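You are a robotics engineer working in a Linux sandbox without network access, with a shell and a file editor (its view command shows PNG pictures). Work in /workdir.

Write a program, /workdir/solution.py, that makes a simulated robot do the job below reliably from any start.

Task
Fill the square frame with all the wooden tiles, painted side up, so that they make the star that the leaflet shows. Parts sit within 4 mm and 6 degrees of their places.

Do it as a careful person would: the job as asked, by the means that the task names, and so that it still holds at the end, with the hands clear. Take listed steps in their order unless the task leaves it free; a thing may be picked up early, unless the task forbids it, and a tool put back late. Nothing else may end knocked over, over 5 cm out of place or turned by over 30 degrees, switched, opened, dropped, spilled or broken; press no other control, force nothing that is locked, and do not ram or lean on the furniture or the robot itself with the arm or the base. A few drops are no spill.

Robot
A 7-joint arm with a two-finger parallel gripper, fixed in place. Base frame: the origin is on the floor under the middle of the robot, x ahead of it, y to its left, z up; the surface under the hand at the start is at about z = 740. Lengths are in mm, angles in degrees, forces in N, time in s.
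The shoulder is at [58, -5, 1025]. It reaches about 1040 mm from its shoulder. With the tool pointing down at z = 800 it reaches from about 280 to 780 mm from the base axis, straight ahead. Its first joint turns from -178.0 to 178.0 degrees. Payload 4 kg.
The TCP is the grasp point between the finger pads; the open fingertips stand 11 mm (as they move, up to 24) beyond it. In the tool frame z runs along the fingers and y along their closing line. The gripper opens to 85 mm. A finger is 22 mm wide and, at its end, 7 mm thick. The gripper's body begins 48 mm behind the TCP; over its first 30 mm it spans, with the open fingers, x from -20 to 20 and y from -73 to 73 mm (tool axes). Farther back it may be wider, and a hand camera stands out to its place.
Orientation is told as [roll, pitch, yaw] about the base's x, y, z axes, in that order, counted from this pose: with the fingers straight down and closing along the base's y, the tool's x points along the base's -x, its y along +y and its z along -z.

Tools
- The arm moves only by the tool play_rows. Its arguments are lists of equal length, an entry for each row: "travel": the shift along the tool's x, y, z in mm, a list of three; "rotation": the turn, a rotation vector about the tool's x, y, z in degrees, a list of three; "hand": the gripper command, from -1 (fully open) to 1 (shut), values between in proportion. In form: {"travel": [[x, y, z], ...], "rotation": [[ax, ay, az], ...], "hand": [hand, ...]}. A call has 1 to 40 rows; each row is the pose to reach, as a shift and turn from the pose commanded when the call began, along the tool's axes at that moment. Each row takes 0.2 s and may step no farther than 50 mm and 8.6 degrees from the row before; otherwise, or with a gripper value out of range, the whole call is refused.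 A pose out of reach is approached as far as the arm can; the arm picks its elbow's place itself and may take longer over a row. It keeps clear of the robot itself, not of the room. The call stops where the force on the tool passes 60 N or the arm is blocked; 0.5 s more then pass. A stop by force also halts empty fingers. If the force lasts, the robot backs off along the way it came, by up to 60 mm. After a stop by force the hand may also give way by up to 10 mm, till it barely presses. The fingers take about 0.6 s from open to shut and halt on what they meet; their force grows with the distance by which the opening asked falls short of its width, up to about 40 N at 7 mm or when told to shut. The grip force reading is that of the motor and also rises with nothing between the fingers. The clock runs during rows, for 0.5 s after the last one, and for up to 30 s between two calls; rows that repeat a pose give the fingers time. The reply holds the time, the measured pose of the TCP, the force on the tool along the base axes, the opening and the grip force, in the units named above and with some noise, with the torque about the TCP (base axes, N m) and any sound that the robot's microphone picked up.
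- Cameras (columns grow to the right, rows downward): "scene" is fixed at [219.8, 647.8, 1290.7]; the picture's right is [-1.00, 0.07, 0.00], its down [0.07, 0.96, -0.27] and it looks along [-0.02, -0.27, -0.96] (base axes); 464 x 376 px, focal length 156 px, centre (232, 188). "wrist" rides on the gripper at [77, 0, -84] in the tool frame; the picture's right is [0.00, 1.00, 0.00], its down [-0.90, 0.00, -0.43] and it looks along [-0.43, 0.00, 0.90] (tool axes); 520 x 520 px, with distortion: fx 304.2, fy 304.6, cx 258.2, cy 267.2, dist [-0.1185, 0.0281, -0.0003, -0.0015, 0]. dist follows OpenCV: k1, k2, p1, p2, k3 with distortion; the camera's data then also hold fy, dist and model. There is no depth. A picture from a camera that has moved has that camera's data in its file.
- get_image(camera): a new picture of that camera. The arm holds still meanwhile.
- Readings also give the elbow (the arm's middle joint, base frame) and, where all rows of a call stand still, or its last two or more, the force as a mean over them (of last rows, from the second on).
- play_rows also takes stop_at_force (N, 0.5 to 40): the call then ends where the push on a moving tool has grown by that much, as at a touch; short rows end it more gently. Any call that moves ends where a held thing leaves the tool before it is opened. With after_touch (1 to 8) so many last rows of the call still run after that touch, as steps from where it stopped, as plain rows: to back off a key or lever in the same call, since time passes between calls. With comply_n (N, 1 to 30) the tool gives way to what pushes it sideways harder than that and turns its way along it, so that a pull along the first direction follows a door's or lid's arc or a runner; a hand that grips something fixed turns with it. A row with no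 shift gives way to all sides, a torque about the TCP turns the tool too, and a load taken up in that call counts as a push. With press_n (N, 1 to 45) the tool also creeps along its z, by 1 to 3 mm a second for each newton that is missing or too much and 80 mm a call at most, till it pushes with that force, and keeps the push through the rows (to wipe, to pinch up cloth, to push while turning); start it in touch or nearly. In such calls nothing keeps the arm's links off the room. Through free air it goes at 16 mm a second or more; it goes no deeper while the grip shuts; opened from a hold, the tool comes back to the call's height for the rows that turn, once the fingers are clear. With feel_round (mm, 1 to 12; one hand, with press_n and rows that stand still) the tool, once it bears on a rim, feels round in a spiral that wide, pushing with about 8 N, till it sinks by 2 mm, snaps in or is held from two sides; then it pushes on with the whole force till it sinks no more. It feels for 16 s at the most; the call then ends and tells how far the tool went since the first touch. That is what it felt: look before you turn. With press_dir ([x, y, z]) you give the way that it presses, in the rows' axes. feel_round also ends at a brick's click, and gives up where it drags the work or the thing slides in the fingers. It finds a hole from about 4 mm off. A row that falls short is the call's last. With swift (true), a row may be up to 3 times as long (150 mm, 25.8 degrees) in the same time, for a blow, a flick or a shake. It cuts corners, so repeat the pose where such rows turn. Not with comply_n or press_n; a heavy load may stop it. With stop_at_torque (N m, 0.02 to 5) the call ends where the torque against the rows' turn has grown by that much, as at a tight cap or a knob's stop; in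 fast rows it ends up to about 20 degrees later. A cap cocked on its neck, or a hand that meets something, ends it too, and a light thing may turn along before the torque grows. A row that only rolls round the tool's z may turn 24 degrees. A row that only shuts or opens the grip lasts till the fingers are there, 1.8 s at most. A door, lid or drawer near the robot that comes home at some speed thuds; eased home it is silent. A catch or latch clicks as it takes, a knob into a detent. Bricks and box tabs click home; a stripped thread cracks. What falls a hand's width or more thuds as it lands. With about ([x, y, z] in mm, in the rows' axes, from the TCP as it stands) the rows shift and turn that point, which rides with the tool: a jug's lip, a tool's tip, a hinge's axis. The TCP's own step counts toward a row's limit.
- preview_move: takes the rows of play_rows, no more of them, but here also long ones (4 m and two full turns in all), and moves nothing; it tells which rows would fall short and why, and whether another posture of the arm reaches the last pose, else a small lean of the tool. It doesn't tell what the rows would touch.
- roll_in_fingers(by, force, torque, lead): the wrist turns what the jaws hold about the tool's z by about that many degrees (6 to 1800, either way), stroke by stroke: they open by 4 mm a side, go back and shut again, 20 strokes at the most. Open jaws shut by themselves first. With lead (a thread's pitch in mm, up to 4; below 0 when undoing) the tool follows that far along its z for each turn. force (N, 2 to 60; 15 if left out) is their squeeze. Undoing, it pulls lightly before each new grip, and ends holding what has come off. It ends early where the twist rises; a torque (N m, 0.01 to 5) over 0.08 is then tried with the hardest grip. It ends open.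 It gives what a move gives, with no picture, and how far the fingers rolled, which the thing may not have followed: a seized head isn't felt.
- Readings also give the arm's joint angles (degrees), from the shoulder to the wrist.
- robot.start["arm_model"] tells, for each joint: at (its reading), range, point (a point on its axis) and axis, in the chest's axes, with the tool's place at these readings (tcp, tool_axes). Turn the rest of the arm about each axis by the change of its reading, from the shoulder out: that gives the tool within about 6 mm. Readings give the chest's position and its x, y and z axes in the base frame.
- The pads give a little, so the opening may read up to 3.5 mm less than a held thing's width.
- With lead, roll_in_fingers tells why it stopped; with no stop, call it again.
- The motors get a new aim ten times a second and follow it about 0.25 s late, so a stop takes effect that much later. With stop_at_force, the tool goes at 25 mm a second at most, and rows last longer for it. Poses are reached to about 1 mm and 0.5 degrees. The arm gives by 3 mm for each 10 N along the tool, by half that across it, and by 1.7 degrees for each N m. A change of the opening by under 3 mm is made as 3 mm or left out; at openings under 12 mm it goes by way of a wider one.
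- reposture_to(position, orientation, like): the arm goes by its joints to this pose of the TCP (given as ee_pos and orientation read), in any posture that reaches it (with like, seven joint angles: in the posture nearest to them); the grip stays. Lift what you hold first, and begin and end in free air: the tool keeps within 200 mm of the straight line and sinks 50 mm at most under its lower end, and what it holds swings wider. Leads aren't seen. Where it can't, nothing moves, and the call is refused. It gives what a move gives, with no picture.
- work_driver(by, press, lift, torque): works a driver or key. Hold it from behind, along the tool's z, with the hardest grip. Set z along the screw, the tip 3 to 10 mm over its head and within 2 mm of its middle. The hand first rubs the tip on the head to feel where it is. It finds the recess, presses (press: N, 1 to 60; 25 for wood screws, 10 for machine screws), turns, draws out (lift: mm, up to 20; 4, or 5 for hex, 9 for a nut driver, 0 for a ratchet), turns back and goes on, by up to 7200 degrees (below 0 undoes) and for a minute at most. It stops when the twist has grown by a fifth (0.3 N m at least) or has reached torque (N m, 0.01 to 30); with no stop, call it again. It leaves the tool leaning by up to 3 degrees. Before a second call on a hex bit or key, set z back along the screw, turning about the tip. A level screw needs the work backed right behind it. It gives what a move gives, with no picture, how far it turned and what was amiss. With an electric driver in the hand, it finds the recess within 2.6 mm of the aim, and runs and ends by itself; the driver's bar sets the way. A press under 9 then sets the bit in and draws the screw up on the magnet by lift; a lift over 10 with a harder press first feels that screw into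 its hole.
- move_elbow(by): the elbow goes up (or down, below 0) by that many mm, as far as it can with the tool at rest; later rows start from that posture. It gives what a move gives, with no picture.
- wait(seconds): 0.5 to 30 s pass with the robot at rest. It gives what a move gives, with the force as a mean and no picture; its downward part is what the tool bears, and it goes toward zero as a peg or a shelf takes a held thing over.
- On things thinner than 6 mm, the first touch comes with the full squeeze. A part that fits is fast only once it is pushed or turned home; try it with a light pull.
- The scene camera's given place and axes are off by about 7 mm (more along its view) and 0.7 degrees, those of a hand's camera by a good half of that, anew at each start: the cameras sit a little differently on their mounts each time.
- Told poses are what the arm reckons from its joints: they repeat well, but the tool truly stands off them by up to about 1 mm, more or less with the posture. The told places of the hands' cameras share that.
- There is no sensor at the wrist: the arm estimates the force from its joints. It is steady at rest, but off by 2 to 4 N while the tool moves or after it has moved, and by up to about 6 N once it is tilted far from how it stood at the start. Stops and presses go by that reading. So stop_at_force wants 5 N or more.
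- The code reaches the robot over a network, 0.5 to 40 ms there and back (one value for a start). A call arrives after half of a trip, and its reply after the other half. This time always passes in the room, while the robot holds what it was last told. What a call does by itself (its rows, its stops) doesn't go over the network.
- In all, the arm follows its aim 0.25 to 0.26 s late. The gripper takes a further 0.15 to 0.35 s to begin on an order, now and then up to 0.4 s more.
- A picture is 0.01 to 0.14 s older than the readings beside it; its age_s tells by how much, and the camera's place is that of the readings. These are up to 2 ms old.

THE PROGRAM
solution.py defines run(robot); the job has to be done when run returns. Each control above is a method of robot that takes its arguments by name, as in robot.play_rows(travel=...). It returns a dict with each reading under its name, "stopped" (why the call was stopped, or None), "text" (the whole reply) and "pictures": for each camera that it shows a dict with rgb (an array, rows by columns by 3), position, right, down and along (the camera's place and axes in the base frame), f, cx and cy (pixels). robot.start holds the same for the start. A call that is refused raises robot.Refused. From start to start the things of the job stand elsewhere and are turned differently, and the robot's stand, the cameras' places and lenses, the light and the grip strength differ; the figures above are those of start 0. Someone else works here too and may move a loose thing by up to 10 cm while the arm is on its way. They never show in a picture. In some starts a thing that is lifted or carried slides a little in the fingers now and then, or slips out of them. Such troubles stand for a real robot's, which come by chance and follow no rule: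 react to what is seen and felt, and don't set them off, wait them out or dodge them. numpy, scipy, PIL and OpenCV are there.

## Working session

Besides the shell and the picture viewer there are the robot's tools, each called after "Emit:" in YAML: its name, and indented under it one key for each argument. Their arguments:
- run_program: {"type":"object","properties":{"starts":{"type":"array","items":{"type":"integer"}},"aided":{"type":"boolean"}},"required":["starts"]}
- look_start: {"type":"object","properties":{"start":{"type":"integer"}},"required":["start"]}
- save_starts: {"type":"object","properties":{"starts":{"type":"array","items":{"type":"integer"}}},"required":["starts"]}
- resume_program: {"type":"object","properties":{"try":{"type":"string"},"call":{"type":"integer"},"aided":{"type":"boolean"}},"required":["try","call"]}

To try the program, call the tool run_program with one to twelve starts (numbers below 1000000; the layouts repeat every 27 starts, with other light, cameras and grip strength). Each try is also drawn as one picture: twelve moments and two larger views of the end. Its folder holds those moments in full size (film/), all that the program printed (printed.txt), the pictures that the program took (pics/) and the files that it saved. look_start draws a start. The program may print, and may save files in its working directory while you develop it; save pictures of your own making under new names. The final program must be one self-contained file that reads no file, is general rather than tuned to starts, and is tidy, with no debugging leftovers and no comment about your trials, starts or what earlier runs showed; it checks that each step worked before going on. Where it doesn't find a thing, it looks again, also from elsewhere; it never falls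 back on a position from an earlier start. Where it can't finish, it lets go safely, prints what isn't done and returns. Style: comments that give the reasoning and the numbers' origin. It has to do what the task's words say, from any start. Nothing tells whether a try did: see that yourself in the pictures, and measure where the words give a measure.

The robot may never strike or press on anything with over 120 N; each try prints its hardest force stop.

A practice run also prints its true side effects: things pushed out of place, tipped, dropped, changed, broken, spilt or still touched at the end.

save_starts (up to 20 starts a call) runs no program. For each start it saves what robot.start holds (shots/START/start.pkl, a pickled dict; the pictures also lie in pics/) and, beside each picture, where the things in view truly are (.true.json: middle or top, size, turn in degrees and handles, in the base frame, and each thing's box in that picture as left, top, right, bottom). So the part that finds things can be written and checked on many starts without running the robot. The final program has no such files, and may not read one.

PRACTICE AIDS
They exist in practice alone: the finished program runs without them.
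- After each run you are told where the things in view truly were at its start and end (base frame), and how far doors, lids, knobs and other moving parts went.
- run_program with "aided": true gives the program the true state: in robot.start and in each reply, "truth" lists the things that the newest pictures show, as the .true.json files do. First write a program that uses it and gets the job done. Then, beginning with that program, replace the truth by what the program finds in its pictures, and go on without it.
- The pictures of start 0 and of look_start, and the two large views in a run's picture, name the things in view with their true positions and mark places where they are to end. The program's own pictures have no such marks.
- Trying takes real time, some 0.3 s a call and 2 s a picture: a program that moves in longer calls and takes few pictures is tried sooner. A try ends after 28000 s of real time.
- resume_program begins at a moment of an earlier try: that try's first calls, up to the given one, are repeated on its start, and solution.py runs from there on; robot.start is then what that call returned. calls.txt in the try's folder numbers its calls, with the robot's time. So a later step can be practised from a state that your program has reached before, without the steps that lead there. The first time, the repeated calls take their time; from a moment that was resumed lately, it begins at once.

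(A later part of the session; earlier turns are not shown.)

```bash
cd /workdir && wc -l src/*.py my/harness.py && cat src/80_job.py
```

```text
  106 src/10_base.py
  102 src/20_shapes.py
   32 src/25_hand.py
  140 src/30_things.py
  148 src/40_arm.py
  204 src/50_view.py
  139 src/60_find.py
  270 src/65_tiles.py
  229 src/70_plan.py
  362 src/80_job.py
   48 my/harness.py
 1780 total


# ----------------------------------------------------------------- the job

class Job:
    def __init__(self, robot):
        self.robot, self.arm, self.camera = robot, Arm(robot), Camera()
        self.room = None
        self.grasp = None    # while a tile is held
        self.source = None   # the tool's pose where that tile was taken
        self.focus = None    # where to look first if something goes wrong

    # ---- moving and looking

    @property
    def held(self):
        """The held tile in the tool's axes."""
        return self.grasp and Tile(self.grasp.tile.kind, self.grasp.hold.inverse())

    def go(self, goal):
        arm = self.arm
        if self.room:
            legs, _ = route(self.room, arm, arm.aim, arm.joints, goal, arm.width, self.held)
        else:
            legs, _ = arm.legs(arm.aim, arm.joints, [goal])
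        if not legs:
            raise Trouble("no clear way to %s" % goal.p.round())
        arm.travel(legs)

    def picture(self):
        view = View(self.robot.get_image(camera="wrist")["pictures"]["wrist"], self.camera, self.arm.pose, round(self.arm.width))
        if self.grasp:
            view.held = [Tile(self.held.kind, self.arm.pose @ self.held.pose)]
        return view

    def pictures(self, poses):
        """A picture from each of the poses that the arm can get to."""
        views = []
        for pose in poses:
            if not self.room or self.room.clearance(*stack([pose]), 85.0)[0] > 8.0:
                try:
                    self.go(pose)
                    views.append(self.picture())
                except Trouble as trouble:
                    note("skipped a view:", trouble)
        return views

    def circle(self, point, height, sides, back=0.0):
        """Poses that look at a point from these sides, beginning with the nearer end."""
        if abs(self.arm.joints[6] - 170.0 - sides[0] * 0.85) > abs(self.arm.joints[6] - 170.0 - sides[-1] * 0.85):
            sides = sides[::-1]
        return [self.arm.view_pose(point, height, side, back) for side in sides]

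    def find_the_frame(self):
        """Find the frame and calibrate the wrist camera on it. The scene camera tells where
        to look first; failing that, the hand sweeps the table in front of the robot."""
        arm = self.arm
        scene = View(self.robot.get_image(camera="scene")["pictures"]["scene"], Camera())
        middle = scene.on_level([scene.centre], TABLE)[0]
        guess = find_frame(scene, middle)
        sweep = [np.r_[arm.shoulder[:2], TABLE] + along(arm.azimuth(middle) + turned) * 520.0 for turned in (0, -30, -60, 25)]
        for point in [guess.pose.p] * bool(guess) + sweep:
            for view in self.pictures([arm.view_pose(point, 260.0, -30.0)]):
                frame = find_frame(view, point)
                if not frame:
                    continue
                views = self.pictures([arm.view_pose(frame.pose.p, height, side)
                                       for height, side in ((150, -30), (120, -115), (150, -205), (120, -295))])
                frame = views and find_frame(views[0], frame.pose.p)
                if frame and len(views) > 2 and calibrate(frame, views) > 0.7:
                    learn_table(frame, views)
                    note("camera", self.camera.fix.p.round(2), "frame", frame.pose.p.round(1), round(frame.pose.yaw, 1))
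                    return frame, views
                self.camera.fix = Pose()
        raise Trouble("the frame was not found")

    def survey(self, frame, views=(), wider=False):
        """Look over the table to both sides of the frame and take stock."""
        arm = self.arm
        azimuth = arm.azimuth(frame.pose.p)
        ahead = azimuth + wrap(frame.pose.yaw - azimuth, 90.0)
        if wider:
            stations = ((-420, 90, -280), (-200, 120, -150), (-300, -110, -40), (0, -110, -60), (300, -110, -40), (200, 120, -170), (400, 90, -260))
        else:
            stations = ((200, -40, -295), (370, -30, -265), (330, 0, -170), (370, -20, -70), (170, -30, -35),
                        (-170, -30, -35), (-370, -20, -60), (-330, 0, -170), (-370, -40, -260), (-190, -40, -290))
        views = list(views) + self.pictures([arm.view_pose(frame.pose.p + along(ahead + 90.0) * left + along(ahead) * far, 250.0 + 40.0 * wider, side)
                                             for left, far, side in stations])
        if self.room is None:
            self.room = Room(frame)
            self.room.table = find_table(frame, views)
            # A wall may stand at any edge of the table, except toward the robot.
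            ring = [arm.shoulder + along(angle) * 380.0 for angle in range(0, 360, 30)]
            self.room.bounds = Body(Prism(hull(np.vstack([self.room.table.corners, ring])), 4000.0), Pose())
        room = self.room
        if not wider or len(room.boards) < 2:
            room.boards = max(find_boards(frame, room.table, views), room.boards, key=len)
        if not wider or not room.leaflet:
            room.leaflet = find_leaflet(frame, views) or room.leaflet
        for kind, place in update_tiles(views, room):
            if self.missing(kind) > 0 and all(tile.distance(place) > 12.0 for tile in room.tiles):
                self.look_closely(place)
        # A fifth tile of a kind is one that has left its old place unseen.
        for kind in KINDS:
            for tile in [tile for tile in room.tiles if tile.kind is kind and self.missing(kind) < 0]:
                self.look_closely(tile.pose.p)

    def missing(self, kind):
        return 4 - sum(tile.kind is kind for tile in self.room.tiles)

    def look_closely(self, point, height=100.0):
        """Look at a place from three sides and bring the tiles there up to date."""
        room, point = self.room, np.r_[point[:2], TABLE + 25.0]
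        self.arm.set_opening(85.0)
        views = self.pictures(self.circle(point, height, (-50, -165, -280), 35.0))
        if len(seeing(views, point, room)) < 3:
            views += self.pictures(self.circle(point, height + 50.0, (-105, -225)))
        if np.linalg.norm(point - room.frame.pose.p) < 130.0 and views and not follow_frame(views, room):
            self.refind_frame()
        return update_tiles(views, room)

    def refind_frame(self):
        """The frame has been moved: find it again, and keep what lies in it with it."""
        room = self.room
        for side in (-60.0, -180.0, -290.0):
            for view in self.pictures([self.arm.view_pose(room.frame.pose.p, 280.0, side)]):
                found = find_frame(view, room.frame.pose.p)
                if found and fit([found], [view], FLAT, room.tiles) > 0.6:
                    yaw = room.frame.pose.yaw + wrap(found.pose.yaw - room.frame.pose.yaw, 90.0)
                    motion = Pose(spin(yaw), found.pose.p) @ room.frame.pose.inverse()
                    for thing in room.framed + [room.frame]:
                        thing.pose = motion @ thing.pose
                    return
        raise Trouble("the frame was not found again")

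    def take_stock(self, point):
        """After something unforeseen at this point: look there, then ever wider till all tiles are known."""
        unexplained = self.look_closely(point)
        if any(self.missing(kind) for kind in KINDS):
            unexplained = self.look_closely(point, 210.0)
        for kind, place in unexplained:
            if self.missing(kind) > 0:
                self.look_closely(place)
        for wider in (False, True):
            if any(self.missing(kind) for kind in KINDS):
                self.survey(self.room.frame, wider=wider)

    # ---- handling tiles

    def take(self, grasp):
        """Pick a tile up, after a last look at it and its surroundings."""
        arm, room, tile = self.arm, self.room, grasp.tile
        self.focus = tile.pose.p
        self.go(grasp.stand_off)
        view = self.picture()
        view.colours = colour_maps(view, room)
        note("take", tile.kind.name, tile.pose.p.round(1), "tilt %.0f cost %.1f" % (tile.tilt, grasp.cost), grasp.pose.R[:, 2].round(2), grasp.opening)
        if not follow_tile(tile, view, room):
            raise Trouble("the %s is not where it was" % tile.kind.name)
        if strays(view, room, tile.pose.p, 75.0):
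            raise Trouble("something new lies by the %s" % tile.kind.name)
        arm.set_opening(grasp.opening)
        if not arm.creep(grasp.pose @ Pose(p=-30.0 * UP), grasp.pose):
            raise Trouble("the fingers met something on the way to the %s" % tile.kind.name)
        self.source = arm.aim
        # The fingers centre the tile between them, wherever along them it lies.
        grasp.hold = grasp.hold @ Pose(p=grasp.pose.local(arm.pose.p) * [1, 0, 1])
        arm.set_opening(0.0)
        note("width", arm.width, grasp.width, arm.reply["grasp_force"])
        if abs(arm.width - grasp.width + 0.5) > 3.5:
            arm.set_opening(grasp.opening)
            raise Trouble("the grip on the %s is %.0f mm wide" % (tile.kind.name, arm.width))
        room.tiles.remove(tile)
        self.grasp = grasp
        lifted = arm.aim.raised(20.0)
        if not arm.creep(lifted, force=15.0) or not arm.play(arm.line(lifted, lifted.raised(20.0), 0, 10.0)):
            raise Trouble("the %s did not come up" % tile.kind.name)

    def check_hold(self):
        """A picture in which the held tile has been measured; raises Trouble if it is gone."""
        if self.arm.width < self.grasp.width - 12.0:
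            raise Trouble("the tile has slipped out")
        view = self.picture()
        made_out = follow_held(view.held[0], view, self.room)
        if made_out:
            self.grasp.hold = view.held[0].pose.inverse() @ view.tool
        return view, made_out

    def let_go(self, back):
        """Open a little and draw the fingers back along themselves."""
        arm, tile = self.arm, self.grasp.tile
        tile.pose = arm.pose @ self.held.pose
        self.room.tiles.append(tile)
        self.grasp, self.focus = None, tile.pose.p
        arm.set_opening(min(arm.width + LET_GO, 85.0))
        start = arm.aim
        arm.play(arm.line(start, start @ Pose(p=-15.0 * UP), 0, 5.0) + arm.line(start @ Pose(p=-15.0 * UP), start @ Pose(p=-back * UP), 0, 20.0))
        return tile

    def set_down(self):
        """Put the held tile on a free spot, as near to painted side up as the hold allows."""
        arm, room, grasp = self.arm, self.room, self.grasp
        self.check_hold()
        release = Release(grasp.tile.kind, grasp.hold, grasp.width)
        pose = plan_setting(release, room, arm, arm.aim, arm.joints)
        if pose is None:
            raise Trouble("no free spot for the %s" % grasp.tile.kind.name)
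        note("set down", pose.p.round(), "fall %.0f cost %.1f" % (release.fall, release.cost), release.down.round(2))
        self.go(pose.raised(30.0))
        arm.creep(pose.raised(10.0))
        touched = not arm.creep(pose.raised(0.5), step=2.0)
        note("  touched", touched, (arm.pose.p - pose.p).round(1))
        self.take_stock(self.let_go(45.0).pose.p)

    def lay(self, place):
        """Lower the held tile into its place, steering by one picture that shows both."""
        arm, room, grasp = self.arm, self.room, self.grasp
        kind = grasp.tile.kind
        for attempt in range(4):
            self.go((room.frame.pose @ place @ grasp.hold).raised(hover_height(room) + 3.0 * attempt))
            view, made_out = self.check_hold()
            self.focus = room.frame.pose.p
            if not made_out:
                raise Trouble("the held %s was not made out" % kind.name)
            if not follow_frame([view], room):
                raise Trouble("the frame is not where it was")
            if strays(view, room, room.frame.pose(place.p), 70.0):
                raise Trouble("something new lies in the frame")
            way, least = plan_entry(kind, room.frame.pose @ place, room)
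            if least < -1.2:
                raise Trouble("the slot for the %s is too narrow" % kind.name)
            # It goes down till it nearly lies on the floor, or the fingers nearly on its neighbours.
            home, lifts = way[-1][0] @ grasp.hold, np.arange(0.4, 12.0, 0.4)
            clear = np.minimum(*[room.clearance(*stack([home.raised(z) for z in lifts]), grasp.width + more) for more in (0.0, LET_GO)])
            lift = lifts[np.argmax(clear > 0.6)]
            if lift > 5.5 or clear.max() <= 0.6:
                raise Trouble("the %s sits too deep in the fingers" % kind.name)
            stops = []
            for (pose, height), (before, _) in zip(way, way[:1] + way):
                stops += [(each @ grasp.hold).raised(max(height, lift + 2.0)) for each in (before, pose)]
            stops.append(home.raised(lift))
            arm.creep(stops[0].at_height(arm.aim.p[2]), stops[0], step=3.0)
            error = stops[0].step_to(arm.pose)
            entered = arm.creep(*stops[1:], step=1.6, force=9.0)
            high = (arm.pose @ self.held.pose).p[2] - way[-1][0].p[2]
            note("lay", kind.name, "least %.1f lift %.1f" % (least, lift), "err", error.round(2), stops[-1].step_to(arm.pose).round(2), entered, "high %.1f" % high, arm.force)
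            if entered and high < lift + 3.0:
                break
            arm.creep(arm.aim.at_height(stops[0].p[2] + 5.0), force=20.0)
        else:
            raise Trouble("the %s does not go in" % kind.name)
        tile = self.let_go(65.0)
        tile.pose = way[-1][0]
        self.check_laid(tile)

    def check_laid(self, tile):
        """Measure the tile just laid and those that it may have pushed."""
        room = self.room
        self.arm.set_opening(85.0)
        view = self.picture()
        view.colours = colour_maps(view, room)
        if not follow_frame([view], room):
            raise Trouble("the frame is not where it was")
        for each in sorted(room.framed, key=lambda other: other is not tile):
            if np.linalg.norm(each.pose.p - tile.pose.p) < 75.0 and seeing([view], each.pose.p, room):
                if not follow_tile(each, view, room):
                    raise Trouble("a %s does not lie as it should" % each.kind.name)

    # ---- the order of the work

    def progress(self):
        """The places still open, as (kind, pose in the frame's axes), and the tiles not in a place."""
        room, places, loose = self.room, [], list(self.room.tiles)
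        for kind, pose, outward in star():
            for tile in loose:
                local = room.frame.pose.inverse() @ tile.pose
                # The task allows 4 mm and 6 degrees; the rest is kept for errors of measuring.
                if (tile.kind is kind and tile.flat and np.linalg.norm(local.p - pose.p) < 3.5
                        and abs(wrap(local.yaw - pose.yaw, kind.period)) < 4.0):
                    loose.remove(tile)
                    break
            else:
                places.append((kind, pose.shifted(outward)))
        return places, loose

    def step(self, places, loose):
        """Lay one tile of the leaflet's present step, or bring one nearer to being laid."""
        arm, room = self.arm, self.room
        kind = places[0][0]
        # A tile that lies astray in the frame is in the way of all others, so it goes first.
        tiles = [tile for tile in loose if tile in room.framed] or [tile for tile in loose if tile.kind is kind]
        tiles.sort(key=lambda tile: (not tile.flat, np.linalg.norm(tile.pose.p - room.frame.pose.p)))
        for tile in tiles:
            if not (tile.flat or tile.examined):
                self.look_closely(tile.pose.p)
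                for each in room.near(tile.pose.p, 15.0):
                    each.examined = True
                return
            plan = tile.kind is kind and plan_laying(tile, [pose for each, pose in places if each is kind], room, arm)
            if plan:
                self.take(plan[0])
                return self.lay(plan[1])
        for tile in tiles:
            grasp = plan_fetching(tile, room, arm)
            if grasp:
                self.take(grasp)
                return self.set_down()
        raise Trouble("no %s can be taken" % kind.name)

    def get_clear(self):
        """After trouble: put down what the hand still holds, and lift the hand off the work."""
        arm = self.arm
        if self.grasp and arm.width < self.grasp.width - 12.0:
            self.grasp, self.focus = None, arm.pose.p
        if self.grasp:
            try:
                arm.creep(arm.aim.raised(max(FLIGHT - arm.aim.p[2], 1.0)), force=20.0)
                self.set_down()
            except Trouble as trouble:
                note("trouble:", trouble)
        if self.grasp and arm.width > self.grasp.width - 12.0:
            self.go(self.source.raised(40.0))
            arm.creep(self.source, step=3.0, force=6.0)
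            self.let_go(45.0)
        self.grasp = None
        if arm.aim.p[2] < FLIGHT:
            arm.creep(arm.aim @ Pose(p=-40.0 * UP), force=20.0)

    def work(self):
        frame, views = self.find_the_frame()
        self.focus = frame.pose.p
        self.survey(frame, views)
        if any(self.missing(kind) for kind in KINDS):
            self.survey(frame, wider=True)
        troubles = 0
        for _ in range(90):
            places, loose = self.progress()
            try:
                if not places:
                    self.look_closely(self.room.frame.pose.p, 130.0)
                    if not self.progress()[0]:
                        return
                else:
                    self.step(places, loose)
            except Trouble as trouble:
                note("TROUBLE:", trouble)
                troubles += 1
                if troubles > 20:
                    raise
                self.get_clear()
                self.take_stock(self.focus)


def run(robot):
    job = Job(robot)
    try:
        job.work()
    except Trouble as trouble:
        print("Stopped:", trouble)
    if job.room:
        places, _ = job.progress()
        print("Not laid: " + ", ".join(kind.name for kind, _ in places) if places else "The star is complete.")
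```

```bash
cd /workdir && cat src/65_tiles.py
```

```text
# --------------------------------------------------------- finding the tiles

def colour_maps(view, room):
    """For each kind's paint and for bare wood, how much each pixel looks like it,
    from -1 to 1; 0 where it can't be told. The limits lie midway between the tones
    of the paints and those of the boards (redness 0.26, blueness -0.37) and table."""
    red, blue, light = view.tones()
    warm = red - blue
    maps = {SQUARE: (-red - 0.14) / 0.07, RED: (red - 0.58) / 0.12,
            YELLOW: np.minimum(-blue - red - 0.3, red - 0.05) / 0.08}
    # White paint is pale against wood, though its sides take on some of the wood's glow.
    pale = np.maximum((blue + 0.17) / 0.04, np.minimum((blue + 0.24) / 0.06, 0.0))
    pale = np.minimum.reduce([pale, (red + 0.08) / 0.04, (0.35 - red) / 0.05, (light + 0.9) / 0.2])
    # Against the table it is only a little warmer or lighter than the table close by.
    on_wood = view.cover(room.bases)
    plain = np.float32(table_pixels(view) & ~on_wood & (light < 0.35))
    around = [cv2.blur(tone * plain, (121, 121)) / (cv2.blur(plain, (121, 121)) + 0.02) for tone in (warm, light)]
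    unlike = np.maximum((cv2.GaussianBlur(warm, (0, 0), 1.0) - around[0] - 0.045) / 0.025,
                        (light - around[1] - 0.25) / 0.08)
    maps[TRIANGLE] = np.where(cv2.erode(np.uint8(on_wood), np.ones((7, 7))), pale, np.minimum(pale, unlike))
    # Bare wood says little where boards or frame are the background.
    bare = np.minimum.reduce([(-blue - 0.13) / 0.04, (red + 0.02) / 0.04, -maps[RED], -maps[YELLOW]])
    maps["bare"] = np.minimum(bare, np.where(on_wood, np.clip((blue + 0.3) / 0.08, 0.0, 0.5), 1.0))
    # The rim is as pale as a tile, and so are wall and floor beyond the table.
    grid = np.stack(np.meshgrid(*(np.linspace(0, n - 1, 65) for n in view.size)), -1)
    beyond = room.table.distance(view.on_level(grid, TABLE - 1.0)).reshape(65, 65)
    doubt = (cv2.resize(beyond, tuple(view.size)) > 0) & ~on_wood | view.cover(room.frame.bodies[1:], 2)
    for key in (TRIANGLE, "bare"):
        # Opening removes the thin fringe where wood blurs into the table.
        maps[key] = cv2.morphologyEx(np.where(doubt, np.minimum(maps[key], 0), maps[key]), cv2.MORPH_OPEN, np.ones((5, 5)))
    # Another paint may be a tile in front, so it counts less against a kind than the background does.
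    painted = np.maximum.reduce([maps[kind] for kind in KINDS]) > 0.5
    maps = {key: np.where(painted & (key in KINDS), np.maximum(image, -0.4), image) for key, image in maps.items()}
    unknown = view.cover(view.fingers + ([room.leaflet] if room.leaflet else []), 4)
    unknown[[0, -1]] = unknown[:, [0, -1]] = True
    return {key: np.float32(np.clip(image, -1.0, 1.0) * ~unknown) for key, image in maps.items()}


def area_sum(row_sums, pixels, edges, count=12):
    """For many convex figures at once, the sum of an image over each. row_sums are
    its running sums along the rows; pixels holds each figure's corners."""
    a, b = (pixels[:, edges[:, k], None] for k in (0, 1))
    top, bottom = a[..., 1].min(axis=1), a[..., 1].max(axis=1)
    y = top + (bottom - top) * (np.arange(count, dtype=np.float32) + 0.5) / count
    part = (y[:, None] - a[..., 1]) / (b[..., 1] - a[..., 1] + 1e-4)
    x, crossed = a[..., 0] + part * (b[..., 0] - a[..., 0]), np.abs(part - 0.5) <= 0.501
    left, right = (View.sample(row_sums, np.stack([k * np.where(crossed, k * x, -3e4).max(axis=1) - 0.5, y], -1))
                   for k in (-1, 1))
    return ((right - left) * (bottom - top)).mean(axis=1)


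class Match:
    """How well poses of a tile near a point fit the colours in some views."""

    def __init__(self, kind, point, views):
        self.kind, self.looks = kind, []
        for view in views:
            colours = view.colours
            scale = (view.camera.local(point)[2] / view.focal[0]) ** 2 / len(views)
            self.looks.append((view, np.cumsum(colours[kind] * np.float32(scale), axis=1),
                               np.cumsum((colours["bare"] - colours[kind]) * np.float32(scale), axis=1)))
        edges = np.array(kind.shape.edges)
        self.outline = np.vstack([edges[(edges[:, 2] < 2)], edges[(edges[:, 2] > edges[:, 3]) & (edges[:, 3] > 1)]])
        self.underside = edges[edges[:, 2] == 1]

    def __call__(self, R, p):
        """The area (square mm) of right colour under each pose, less that of wrong colour."""
        corners = np.einsum("nij,cj->nci", R, self.kind.shape.corners) + p[:, None]
        score = -30.0 * np.maximum(TABLE - 1.0 - corners[..., 2].min(axis=1), 0.0)
        for view, paint, bare in self.looks:
            pixels = np.float32(view.project(corners))
            shows = np.einsum("ni,ni->n", R[..., 2], p - view.camera.p) > self.kind.height / 2
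            score += area_sum(paint, pixels, self.outline) + shows * area_sum(bare, pixels, self.underside)
        return score

    def climb(self, R, p, spread, rounds=14, axes=np.eye(3)):
        """Improve many poses by ever smaller random steps, dropping the worst on the
        way. spread counts as give does in fit. Returns the survivors, best first."""
        dice, score = np.random.default_rng(len(p)), self(R, p)
        for k in range(rounds):
            keep = np.argsort(-score)[:int(100 * 0.08 ** (k / (rounds - 1)))]
            R, p, score, n = R[keep], p[keep], score[keep], len(keep)
            tries = 480 // n
            steps = dice.normal(size=(tries * n, 2, 3)) * np.reshape(spread, (2, 3)) * 0.15 ** (k / rounds)
            steps = steps * dice.uniform(0.2, 1.0, (tries * n, 1, 1)) @ axes.T
            new_R = Rotation.from_rotvec(steps[:, 1], degrees=True).as_matrix() @ np.tile(R, (tries, 1, 1))
            new_p = steps[:, 0] + np.tile(p, (tries, 1))
            new = self(new_R, new_p)
            best = new.reshape(tries, n).argmax(axis=0) * n + np.arange(n)
            better = new[best] > score
            R[better], p[better], score[better] = new_R[best[better]], new_p[best[better]], new[best[better]]
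        return [Pose(R[i], p[i]) for i in np.argsort(-score)]


def seeing(views, point, room, most=5):
    """The nearest views that show the point well."""
    probes = point + np.array([[0, 0, 0], [18, 0, 0], [-18, 0, 0], [0, 18, 0], [0, -18, 0]])
    good = [view for view in views if not view.hidden(probes, [room.leaflet] if room.leaflet else []).any()]
    return sorted(good, key=lambda view: np.linalg.norm(view.camera.p - point))[:most]


def colouring(tile, views, others):
    """How well the faces of a tile that the views show have their colours, from -1 to 1."""
    shape, total, weight = tile.shape, 0.0, 1e-6
    for view in views:
        sight = unit(tile.pose.local(view.camera.p))
        for k, face in enumerate(shape.faces):
            middle = shape.corners[face].mean(axis=0)
            points = tile.pose([middle + part * (c - middle) for c in shape.corners[face] for part in (0.3, 0.7)])
            share = max(sight @ shape.normals[k] - 0.15, 0.0) * (1.0 if k < 2 else 0.5) * ~view.hidden(points, others)
            values = view.sample(view.colours["bare" if k == 1 else tile.kind], view.project(points))
            total, weight = total + share @ values, weight + share @ np.where(values, 1.0, 0.1)
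    return total / weight


def settle(tile, views, room):
    """Fit a tile to its edges. If it then lies about flat on something, it lies exactly
    so. Returns the share of its edges that the views bear out, 0 if its colours are wrong."""
    others = [body for body in room.near(tile.pose.p, 80.0) if body is not tile]
    start = tile.pose
    share = fit([tile], views, FREE, others)
    for pose in (start, tile.pose):
        up = pose.R[:, 2]
        z = min(room.levels(pose.p, 20.0) + tile.kind.height / 2, key=lambda z: abs(z - pose.p[2]))
        if abs(up[2]) > np.cos(np.radians(7.0)) and abs(pose.p[2] - z) < 3.5:
            flat = Tile(tile.kind, Pose(shortest_turn(up, UP * np.sign(up[2])) @ pose.R, pose.p).at_height(z))
            flat_share = fit([flat], views, FLAT + [0, 0, 0.3, 0, 0, 0], others, (4, 3, 2, 2))
            if flat_share > 0.85 * share and abs(flat.pose.p[2] - z) < 2.0:
                tile.pose, share = flat.pose.at_height(z), flat_share
                break
    return share * (colouring(tile, views, others) > 0.25)


def locate(kind, seed, views, room):
    """The tile of this kind near the seed, in whatever way it lies; or None. The colours
    lead to within some 20 degrees of its pose, and the edges decide."""
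    dice, match, found = np.random.default_rng(0), Match(kind, seed, views), []

    def weigh(pose):
        tile = Tile(kind, pose)
        share = settle(tile, views, room)
        found.append((share, match(tile.pose.R[None], tile.pose.p[None])[0], tile))
        return max(found, key=lambda entry: entry[0] * entry[1])

    # Most tiles lie flat, so that is always tried by itself, either side up.
    for flip in (0.0, 180.0):
        R = Rotation.from_euler("xz", [(flip, yaw) for yaw in dice.uniform(0, 360, 400)], degrees=True).as_matrix()
        p = seed + dice.normal(size=(400, 3)) * 7.0
        p[:, 2] = dice.choice(room.levels(seed, 30.0), 400) + kind.height / 2
        weigh(match.climb(R, p, [5.0, 5.0, 0.0, 0.0, 0.0, 12.0], 8)[0])
    R, p = Rotation.from_quat(dice.normal(size=(2000, 4))).as_matrix(), seed + dice.normal(size=(2000, 3)) * 7.0
    tried = []
    for pose in match.climb(R, p, [6.0, 6.0, 5.0, 16.0, 16.0, 16.0]):
        if all(angle_between(pose.R[:, 2], up) > 10.0 for up in tried):
            tried.append(pose.R[:, 2])
            share, area, tile = weigh(pose)
    if share < 0.8 or abs(tile.pose.R[2, 2]) < 0.999:
        start = tile.pose
        for angle in range(0, 360, 60):
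            share, area, tile = weigh(start @ Pose(turn(along(angle) * 14.0)))
    note("tile?", kind.name, seed.round(), len(views), "share %.2f area %.0f" % (share, area), tile.pose.p.round(1), round(tile.tilt))
    apart = all(body.gaps(tile.shape, tile.pose.R[None], tile.pose.p[None])[0] > -4.0 for body in room.near(seed, 80.0))
    return tile if share > 0.5 and area > 250.0 and apart else None


def strike_out(view, tiles):
    """Pixels that known tiles explain say nothing about others."""
    explained = view.cover(tiles, 3)
    for image in view.colours.values():
        image[explained] = 0.0


def blobs(view, kind, room):
    """(area, place) of each patch of this kind's colour on the table that could be a tile."""
    mask = (view.colours[kind] > 0.2) | ((view.colours["bare"] > 0.55) & (kind is TRIANGLE))
    _, _, stats, middles = cv2.connectedComponentsWithStats(cv2.morphologyEx(np.uint8(mask), cv2.MORPH_OPEN, np.ones((5, 5))))
    for pixels, middle in zip(stats[1:, 4], middles[1:]):
        point = view.on_level([middle], TABLE + 22.0)[0]
        area = pixels * (view.camera.local(point)[2] / view.focal[0]) ** 2
        if 200.0 < area < 15000.0 and room.table.distance(point - UP * 40.0) < 10.0:
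            yield area, point


def update_tiles(views, room):
    """Bring the room's tiles up to date with the views: follow those that are known, drop
    those that are gone, add the new. Returns the places of colours still unexplained."""
    for view in views:
        view.colours = colour_maps(view, room)
    for tile in list(room.tiles):
        near = seeing(views, tile.pose.p, room)
        if len(near) > 1:
            if settle(tile, near, room) < 0.6:
                room.tiles.remove(tile)
    known = list(room.tiles)
    for view in views:
        strike_out(view, known)
    unexplained = []
    for kind in (RED, YELLOW, SQUARE, TRIANGLE):   # the tall ones hide the others
        tried = []
        for _, seed in sorted((blob for view in views for blob in blobs(view, kind, room)), key=lambda blob: -blob[0]):
            near = seeing(views, seed, room)
            if any(np.linalg.norm(seed - p) < 20.0 for p in tried) or any(tile.distance(seed) < 8.0 for tile in room.tiles):
                continue
            tried.append(seed)
            tile = locate(kind, seed, near, room) if len(near) > 1 else None
            if tile:
                room.tiles.append(tile)
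                for view in views:
                    strike_out(view, [tile])
            else:
                unexplained.append((kind, seed))
    return [(kind, seed) for kind, seed in unexplained if all(tile.distance(seed) > 12.0 for tile in room.tiles)]


def strays(view, room, point, reach):
    """Does the view show tile colours near the point that no known tile explains?"""
    view.colours = colour_maps(view, room)
    strike_out(view, room.tiles + view.held)
    return any(area > 300.0 and np.linalg.norm((place - point)[:2]) < reach
               for kind in KINDS for area, place in blobs(view, kind, room))


def follow_tile(tile, view, room):
    """Fit a known tile to one view, which tells little about its height and tilt.
    False, and the tile is left as it was, if it isn't made out there."""
    others, before = [body for body in room.near(tile.pose.p, 80.0) if body is not tile] + view.held, tile.pose
    share = fit([tile], [view], FLAT if tile.flat else [3.0, 3.0, 0.15, 0.3, 0.3, 2.0], others)
    colour = colouring(tile, [view], others)
    note("  follow", tile.kind.name[:5], "%.2f %.2f" % (share, colour), before.step_to(tile.pose).round(2))
    if share < 0.55 or colour < -0.2:
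        tile.pose = before
    return tile.pose is not before


def follow_frame(views, room):
    """Fit the frame, with the tiles in it, to the views. It seems to stand a little
    differently in each posture of the arm. False if it isn't where it was."""
    things = [room.frame] + room.framed
    before = [thing.pose for thing in things]
    for thing, pose in zip(things, before):
        thing.pose = pose.raised(TABLE + FLOOR - before[0].p[2])
    bodies = [body for view in views for body in view.held] + room.tiles
    joint = fit(things, views, FLAT + [0, 0, 0.1, 0, 0, 0], bodies)
    share = fit([Frame(room.frame.pose)], views, FLAT / 100, bodies, (2,))
    note("frame share %.2f %.2f" % (joint, share), before[0].step_to(room.frame.pose).round(2))
    share = max(share, joint)
    if share < 0.55:
        for thing, pose in zip(things, before):
            thing.pose = pose
    return share >= 0.55


def follow_held(tile, view, room):
    """Fit the held tile. The pads keep it centred and square to them, so it can only
    have slid along them or swung about their line. False if it isn't made out."""
    axes, start, others = view.tool.R, tile.pose, []
    share = fit([tile], [view], [3.0, 0.5, 0.1, 0.02, 0.02, 0.5], others, axes=axes)
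    slid = Tile(tile.kind, start)
    if share < 0.8:
        view.colours = colour_maps(view, room)
        strike_out(view, room.tiles)
        R, p = np.tile(start.R, (100, 1, 1)), np.tile(start.p, (100, 1))
        slid.pose = Match(tile.kind, start.p, [view]).climb(R, p, [4.0, 0.0, 3.0, 0.0, 8.0, 0.0], 10, axes)[0]
    slid_share = fit([slid], [view], [8.0, 0.3, 8.0, 0.1, 8.0, 0.5], others, axes=axes)
    note("held %.2f %.2f" % (share, slid_share), *[np.r_[(d := start.step_to(t.pose))[:3] @ axes, d[3:] @ axes].round(2) for t in (tile, slid)])
    if slid_share > share + 0.08:
        tile.pose, share = slid.pose, slid_share
    return share > 0.5
```

```bash
cd /workdir && cat src/70_plan.py
```

```text
# ---------------------------------------------------------------- planning

DEPTH = 6.0       # of the fingertips down a tile's side; its neighbours end 5 to 8 mm under its top
LET_GO = 7.0      # the opening grows by this to release, little enough for the neighbours
STAND_OFF = 55.0  # the last look at a tile is from this far back along the fingers
FLIGHT = TABLE + 95.0   # lowest TCP height on the way: a held tile then clears those on the boards


class Grasp:
    """A way to take a tile: hold is the tool's pose in the tile's axes."""

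    def __init__(self, tile, hold, width, opening, cost):
        self.tile, self.hold, self.width, self.opening, self.cost = tile, hold, width, opening, cost

    @property
    def pose(self):
        return self.tile.pose @ self.hold

    @property
    def stand_off(self):
        return self.pose @ Pose(p=-STAND_OFF * UP)


def grasps(tile, room, arm, for_laying):
    """The ways to take a tile that are in reach and touch nothing else. A grip for
    laying is shallow, centred, on the painted side and nearly square to the tile."""
    found, (kind, normal) = [], (tile.kind, tile.pose.R[:, 2])
    upper = normal if normal[2] >= 0 or for_laying else -normal
    for middle, closing, width, demerit in kind.grips:
        y, by_faces = tile.pose.R @ closing, closing[2] > 0.5
        if abs(y[2]) > 0.85 or (for_laying and demerit):
            continue
        straight = unit(y * y[2] - UP) if by_faces else -upper
        if for_laying:
            choices = itertools.product(range(-24, 25, 6), (0.0, -1.8), (0.0,))
        else:
            choices = itertools.product(range(-90, 91, 8 if by_faces else 6), (0.0, 3.0), (0.0, -5.0, 5.0))
        poses, costs = [], []
        for pitch, deeper, aside in choices:
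            z = turn(y * pitch) @ straight
            lean = angle_between(z, -UP)
            anchor = tile.pose(middle) + (-5.0 * z if by_faces else upper * (kind.height / 2 - DEPTH))
            for sign in (1, -1) * int(lean < 76.0):
                R = np.array([np.cross(sign * y, z), sign * y, z]).T
                poses.append(Pose(R, anchor + R @ [aside, 0.0, deeper - finger_tip(width)]))
                costs.append(demerit + lean / 80.0 + abs(aside) / 12.0
                             + (abs(pitch) / 12.0 - deeper if for_laying else -deeper / 15.0))
        R, p = stack(poses)
        costs = np.array(costs) + arm.awkward(R, p)
        left = np.flatnonzero(arm.spare_reach(R, p) > 0)
        left = left[room.clearance(R[left], p[left], width, ignore=tile) > 0.3]
        # Open wide where there is room, to allow for errors; else only just enough.
        for extra, demerit in ((17.0, 0.0), (11.0, 0.4), (6.0, 1.2)):
            opening = min(width + extra, 85.0)
            spare = room.clearance(R[left], p[left], opening, ignore=tile)
            for i, gap in zip(left[spare > 1.0], spare[spare > 1.0]):
                found.append(Grasp(tile, tile.pose.inverse() @ poses[i], width, opening,
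                                   costs[i] + demerit + max(4.0 - gap, 0.0) / 4.0))
            left = left[spare <= 1.0]
    return found


def route(room, arm, start, joints, goal, width, held=None):
    """Legs of a clear way, up, across and down, and the joints at its end; None if none is found."""
    need = min(room.clearance(*stack([start, goal]), width, held).min(), 8.0) - 0.5
    for rise, inward in ((0, 0), (35, 0), (35, 70), (100, 0), (100, 140), (200, 140)):
        stops = []
        for pose in (start, goal):
            stop = pose.at_height(max(start.p[2], goal.p[2], FLIGHT) + rise)
            toward_robot = -along(arm.azimuth(stop.p))
            stop = stop.shifted(toward_robot * inward)
            for _ in range(3):
                stop = stop.shifted(toward_robot * max(-arm.spare_reach(stop.R, stop.p), 0.0))
            stops.append(stop)
        stops = [b for a, b in zip([start] + stops, stops + [goal]) if np.abs(a.step_to(b)).max() > 1e-6] or [goal]
        legs, end = arm.legs(start, joints, stops)
        if legs is None:
            break
        poses = [pose for a, b, laps in legs for pose in arm.line(a, b, laps, 10.0, 5.0)]
        if room.clearance(*stack(poses), width, held).min() >= need:
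            return legs, end
    return None, joints


def approach(room, arm, grasp):
    """The joints at the grasp if the hand can get there from where it is, else None."""
    way_in = arm.line(grasp.stand_off, grasp.pose, 0, 8.0)
    if room.clearance(*stack(way_in), grasp.opening).min() < 0.5:
        return None
    legs, joints = route(room, arm, arm.aim, arm.joints, grasp.stand_off, arm.opening)
    return joints if legs and arm.legs(grasp.stand_off, joints, [grasp.pose])[0] else None


def hover_height(room):
    """How high over the frame's floor a tile waits for the last look before it goes in."""
    return max([RIM] + [tile.corners[:, 2].max() - room.frame.pose.p[2] for tile in room.framed]) + 10.0


def plan_laying(tile, places, room, arm):
    """A grasp and a place (the tile's pose in the frame's axes) such that the tile
    can go straight in. None if it has to be set down and gripped anew first."""
    options = [(grasp, place @ Pose(spin(angle))) for grasp in grasps(tile, room, arm, True)
               for place in places for angle in range(0, 360, tile.kind.period)]
    if not options:
        return None
    R, p = stack([room.frame.pose @ place @ grasp.hold for grasp, place in options])
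    rise, widths = hover_height(room), np.array([grasp.width for grasp, _ in options])
    # The fingers may stop on a neighbour with the tile 3 mm over the floor; it is well down its slot by then.
    spare = np.minimum.reduce([room.clearance(R, p + 3.0 * UP, widths[0] + more, ignore=tile) for more in (0.0, LET_GO)])
    free = room.clearance(R, p + rise * UP, widths[0], ignore=tile, enough=25.0)
    twist = [np.linalg.norm(turn_vector(grasp.pose.R.T @ axes)) for (grasp, _), axes in zip(options, R)]
    cost = np.array([grasp.cost for grasp, _ in options]) + arm.awkward(R, p) + np.array(twist) / 500.0 - free / 25.0
    cost[(spare < 0.5) | (arm.spare_reach(R, p + rise * UP) < 0)] = np.inf
    joints = {}
    for i in [i for i in np.argsort(cost) if cost[i] < np.inf][:25]:
        grasp, place = options[i]
        if grasp not in joints:
            joints[grasp] = approach(room, arm, grasp)
        if joints[grasp] is not None and arm.legs(grasp.stand_off, joints[grasp], [Pose(R[i], p[i]).raised(rise)])[0]:
            return grasp, place
    return None


class Release:
    """The best slant at which to let go of a held tile over a flat top. A tile comes to rest
    on the face that the plumb line from its middle passes through, so a hand that leans
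    far enough tips it from its side, or from its back, to lie painted side up.
    down is the plumb line in the tool's axes; height is that of the TCP over the top."""

    SLANTS = np.array([turn(along(angle) * lean) @ UP for angle in range(0, 360, 15) for lean in np.arange(3.0, 79.0, 2.5)])

    def __init__(self, kind, hold, width):
        shape = kind.shape
        downs = np.vstack([-hold.R[2], UP, self.SLANTS])
        plumb = downs @ hold.R.T
        # How far inside each face's outline the plumb line passes, in degrees.
        inside = np.full((len(downs), len(shape.faces)), np.inf)
        for a, b, face, _ in shape.edges:
            inside[:, face] = np.minimum(inside[:, face], plumb @ unit(np.cross(shape.corners[a], shape.corners[b])))
        face, sure = inside.argmax(axis=1), np.degrees(np.arcsin(inside.max(axis=1)))
        fall = np.degrees(np.arccos(np.clip((plumb * shape.normals[face]).sum(axis=1), -1, 1)))
        tile_low = (downs @ hold.local(shape.corners).T).max(axis=1)
        hand_low = np.max([(downs @ part.corners.T).max(axis=1) + margin + 1.0 for opening in (width, width + LET_GO)
                           for part, margin in zip(hand_parts(round(opening)), HAND_MARGINS)], axis=0)
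        drop = np.maximum(hand_low - tile_low, 0.0)
        to_go = np.choose(np.minimum(face, 2), [12.0, 0.0, 6.0])   # on its back, done, on its side
        cost = to_go + fall / 40.0 + drop / 5.0 + np.maximum(18.0 - sure, 0.0) / 4.0 + (1.0 - downs[:, 2]) / 2.0
        cost[(drop > 6.0) | (downs[:, 2] < 0.2)] = 99.0
        best = cost.argmin()
        self.cost, self.down, self.fall = cost[best], downs[best], fall[best]
        self.height = tile_low[best] + drop[best]
        self.kind, self.hold, self.width = kind, hold, width


def plan_setting(release, room, arm, start, joints, ignore=None):
    """The tool's pose for setting a tile down on a free spot in easy reach, or None."""
    cells = Plan(room.frame.pose.p, 560.0, 16.0, TABLE).points.reshape(-1, 3)
    reach = np.linalg.norm((cells - arm.shoulder)[:, :2], axis=1)
    cells = cells[(reach > 400.0) & (reach < arm.REACH - 45.0)]
    radius = release.kind.shape.radius + release.fall / 4.0
    spots = []
    for base in [room.table] + room.boards:
        top = base.corners[0, 2]
        # It has to lie well within its base, most of all the table, and clear of what stands on that.
        spare = -base.shape.outline_distance(base.pose.local(cells)) - (radius + 25.0 if base is room.table else radius - 15.0)
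        for body in room.bodies:
            if body is not ignore and body.corners[:, 2].max() > top + 2.0:
                spare = np.minimum(spare, -radius + Prism(hull(body.corners), 1.0).outline_distance(cells))
        spots += [(np.linalg.norm(cell - room.frame.pose.p) / 300.0 - min(gap, 25.0) / 12.0, np.r_[cell[:2], top])
                  for cell, gap in zip(cells, spare) if gap > 3.0]
    spots = sorted(spots, key=lambda spot: spot[0])[:150:2]
    slant, held = shortest_turn(release.down, -UP), Tile(release.kind, release.hold.inverse())
    poses, cost = [], []
    for (merit, spot), angle in itertools.product(spots, range(0, 360, 20)):
        R = spin(angle) @ slant
        poses.append(Pose(R, np.r_[(spot - R @ held.pose.p)[:2], spot[2] + release.height]))
        cost.append(merit + np.linalg.norm(turn_vector(start.R.T @ R)) / 400.0)
    if not poses:
        return None
    R, p = stack(poses)
    opened = release.width + LET_GO
    spare = np.minimum(room.clearance(R, p + 7.0 * UP, opened, ignore=ignore),
                       room.clearance(R, p - 40.0 * R[..., 2], opened, ignore=ignore) + 3.0)
    cost = np.array(cost) + arm.awkward(R, p) - spare / 4.0
    cost[(spare < 7.0) | (arm.spare_reach(R, p) < 10.0)] = np.inf
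    for i in [i for i in np.argsort(cost) if cost[i] < np.inf][:120]:
        legs, end = arm.legs(start, joints, [poses[i].raised(30.0), poses[i]])
        if legs and arm.excess(end) < -4.0:
            return poses[i]
    return None


def plan_fetching(tile, room, arm):
    """The grasp that brings a tile nearest to lying painted side up on a free spot; or None."""
    options = grasps(tile, room, arm, False)
    costs = [grasp.cost + Release(tile.kind, grasp.hold, grasp.width).cost for grasp in options]
    for i in np.argsort(costs)[:40]:
        grasp = options[i]
        joints = approach(room, arm, grasp)
        release = Release(tile.kind, grasp.hold, grasp.width)
        if joints is not None and plan_setting(release, room, arm, grasp.stand_off, joints, tile):
            note("fetch: cost %.1f, of it release %.1f, fall %.0f" % (costs[i], release.cost, release.fall), grasp.width, grasp.pose.R[:, 2].round(2), release.down.round(2))
            return grasp
    return None


def plan_entry(kind, goal, room):
    """Poses that take a tile down into its slot, and its least room on the way. Just
    over each level of neighbours it moves to where it clears them best, if need be right
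    up against the taller ones that it is already between. Just over the floor it moves home."""
    floor, span = room.frame.pose.p[2], np.arange(-4.2, 4.3, 0.3)
    steps = np.array(list(itertools.product(span, span, np.arange(-2.0, 2.1, 0.5))))
    R = Rotation.from_euler("z", steps[:, 2], degrees=True).as_matrix() @ goal.R
    p = goal.p + steps * [1, 1, 0]
    astray = np.hypot(steps[:, 0], steps[:, 1]) + np.radians(np.abs(steps[:, 2])) * kind.shape.radius
    levels = {}
    for body in room.near(goal.p, kind.shape.radius + 8.0):
        top = round((body.corners[:, 2].max() - floor) / 2.0) * 2.0
        if top > 2.0 and body.gaps(kind.shape, *stack([goal]))[0] < 8.0:
            levels[top] = np.minimum(levels.get(top, np.inf), body.gaps(kind.shape, R, p))
    way, passed, least = [], np.full(len(p), np.inf), np.inf
    for top in sorted(levels, reverse=True):
        best = np.argmax(np.minimum(levels[top], 1.6) + 3.0 * np.minimum(passed - 0.3, 0.0) - 0.1 * astray)
        way.append((Pose(R[best], p[best]), top + 2.5))
        passed, least = np.minimum(passed, levels[top]), min(least, levels[top][best])
    best = np.argmax(3.0 * np.minimum(passed - 0.3, 0.0) - astray)
    return way + [(Pose(R[best], p[best]), 0.0)], least
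```

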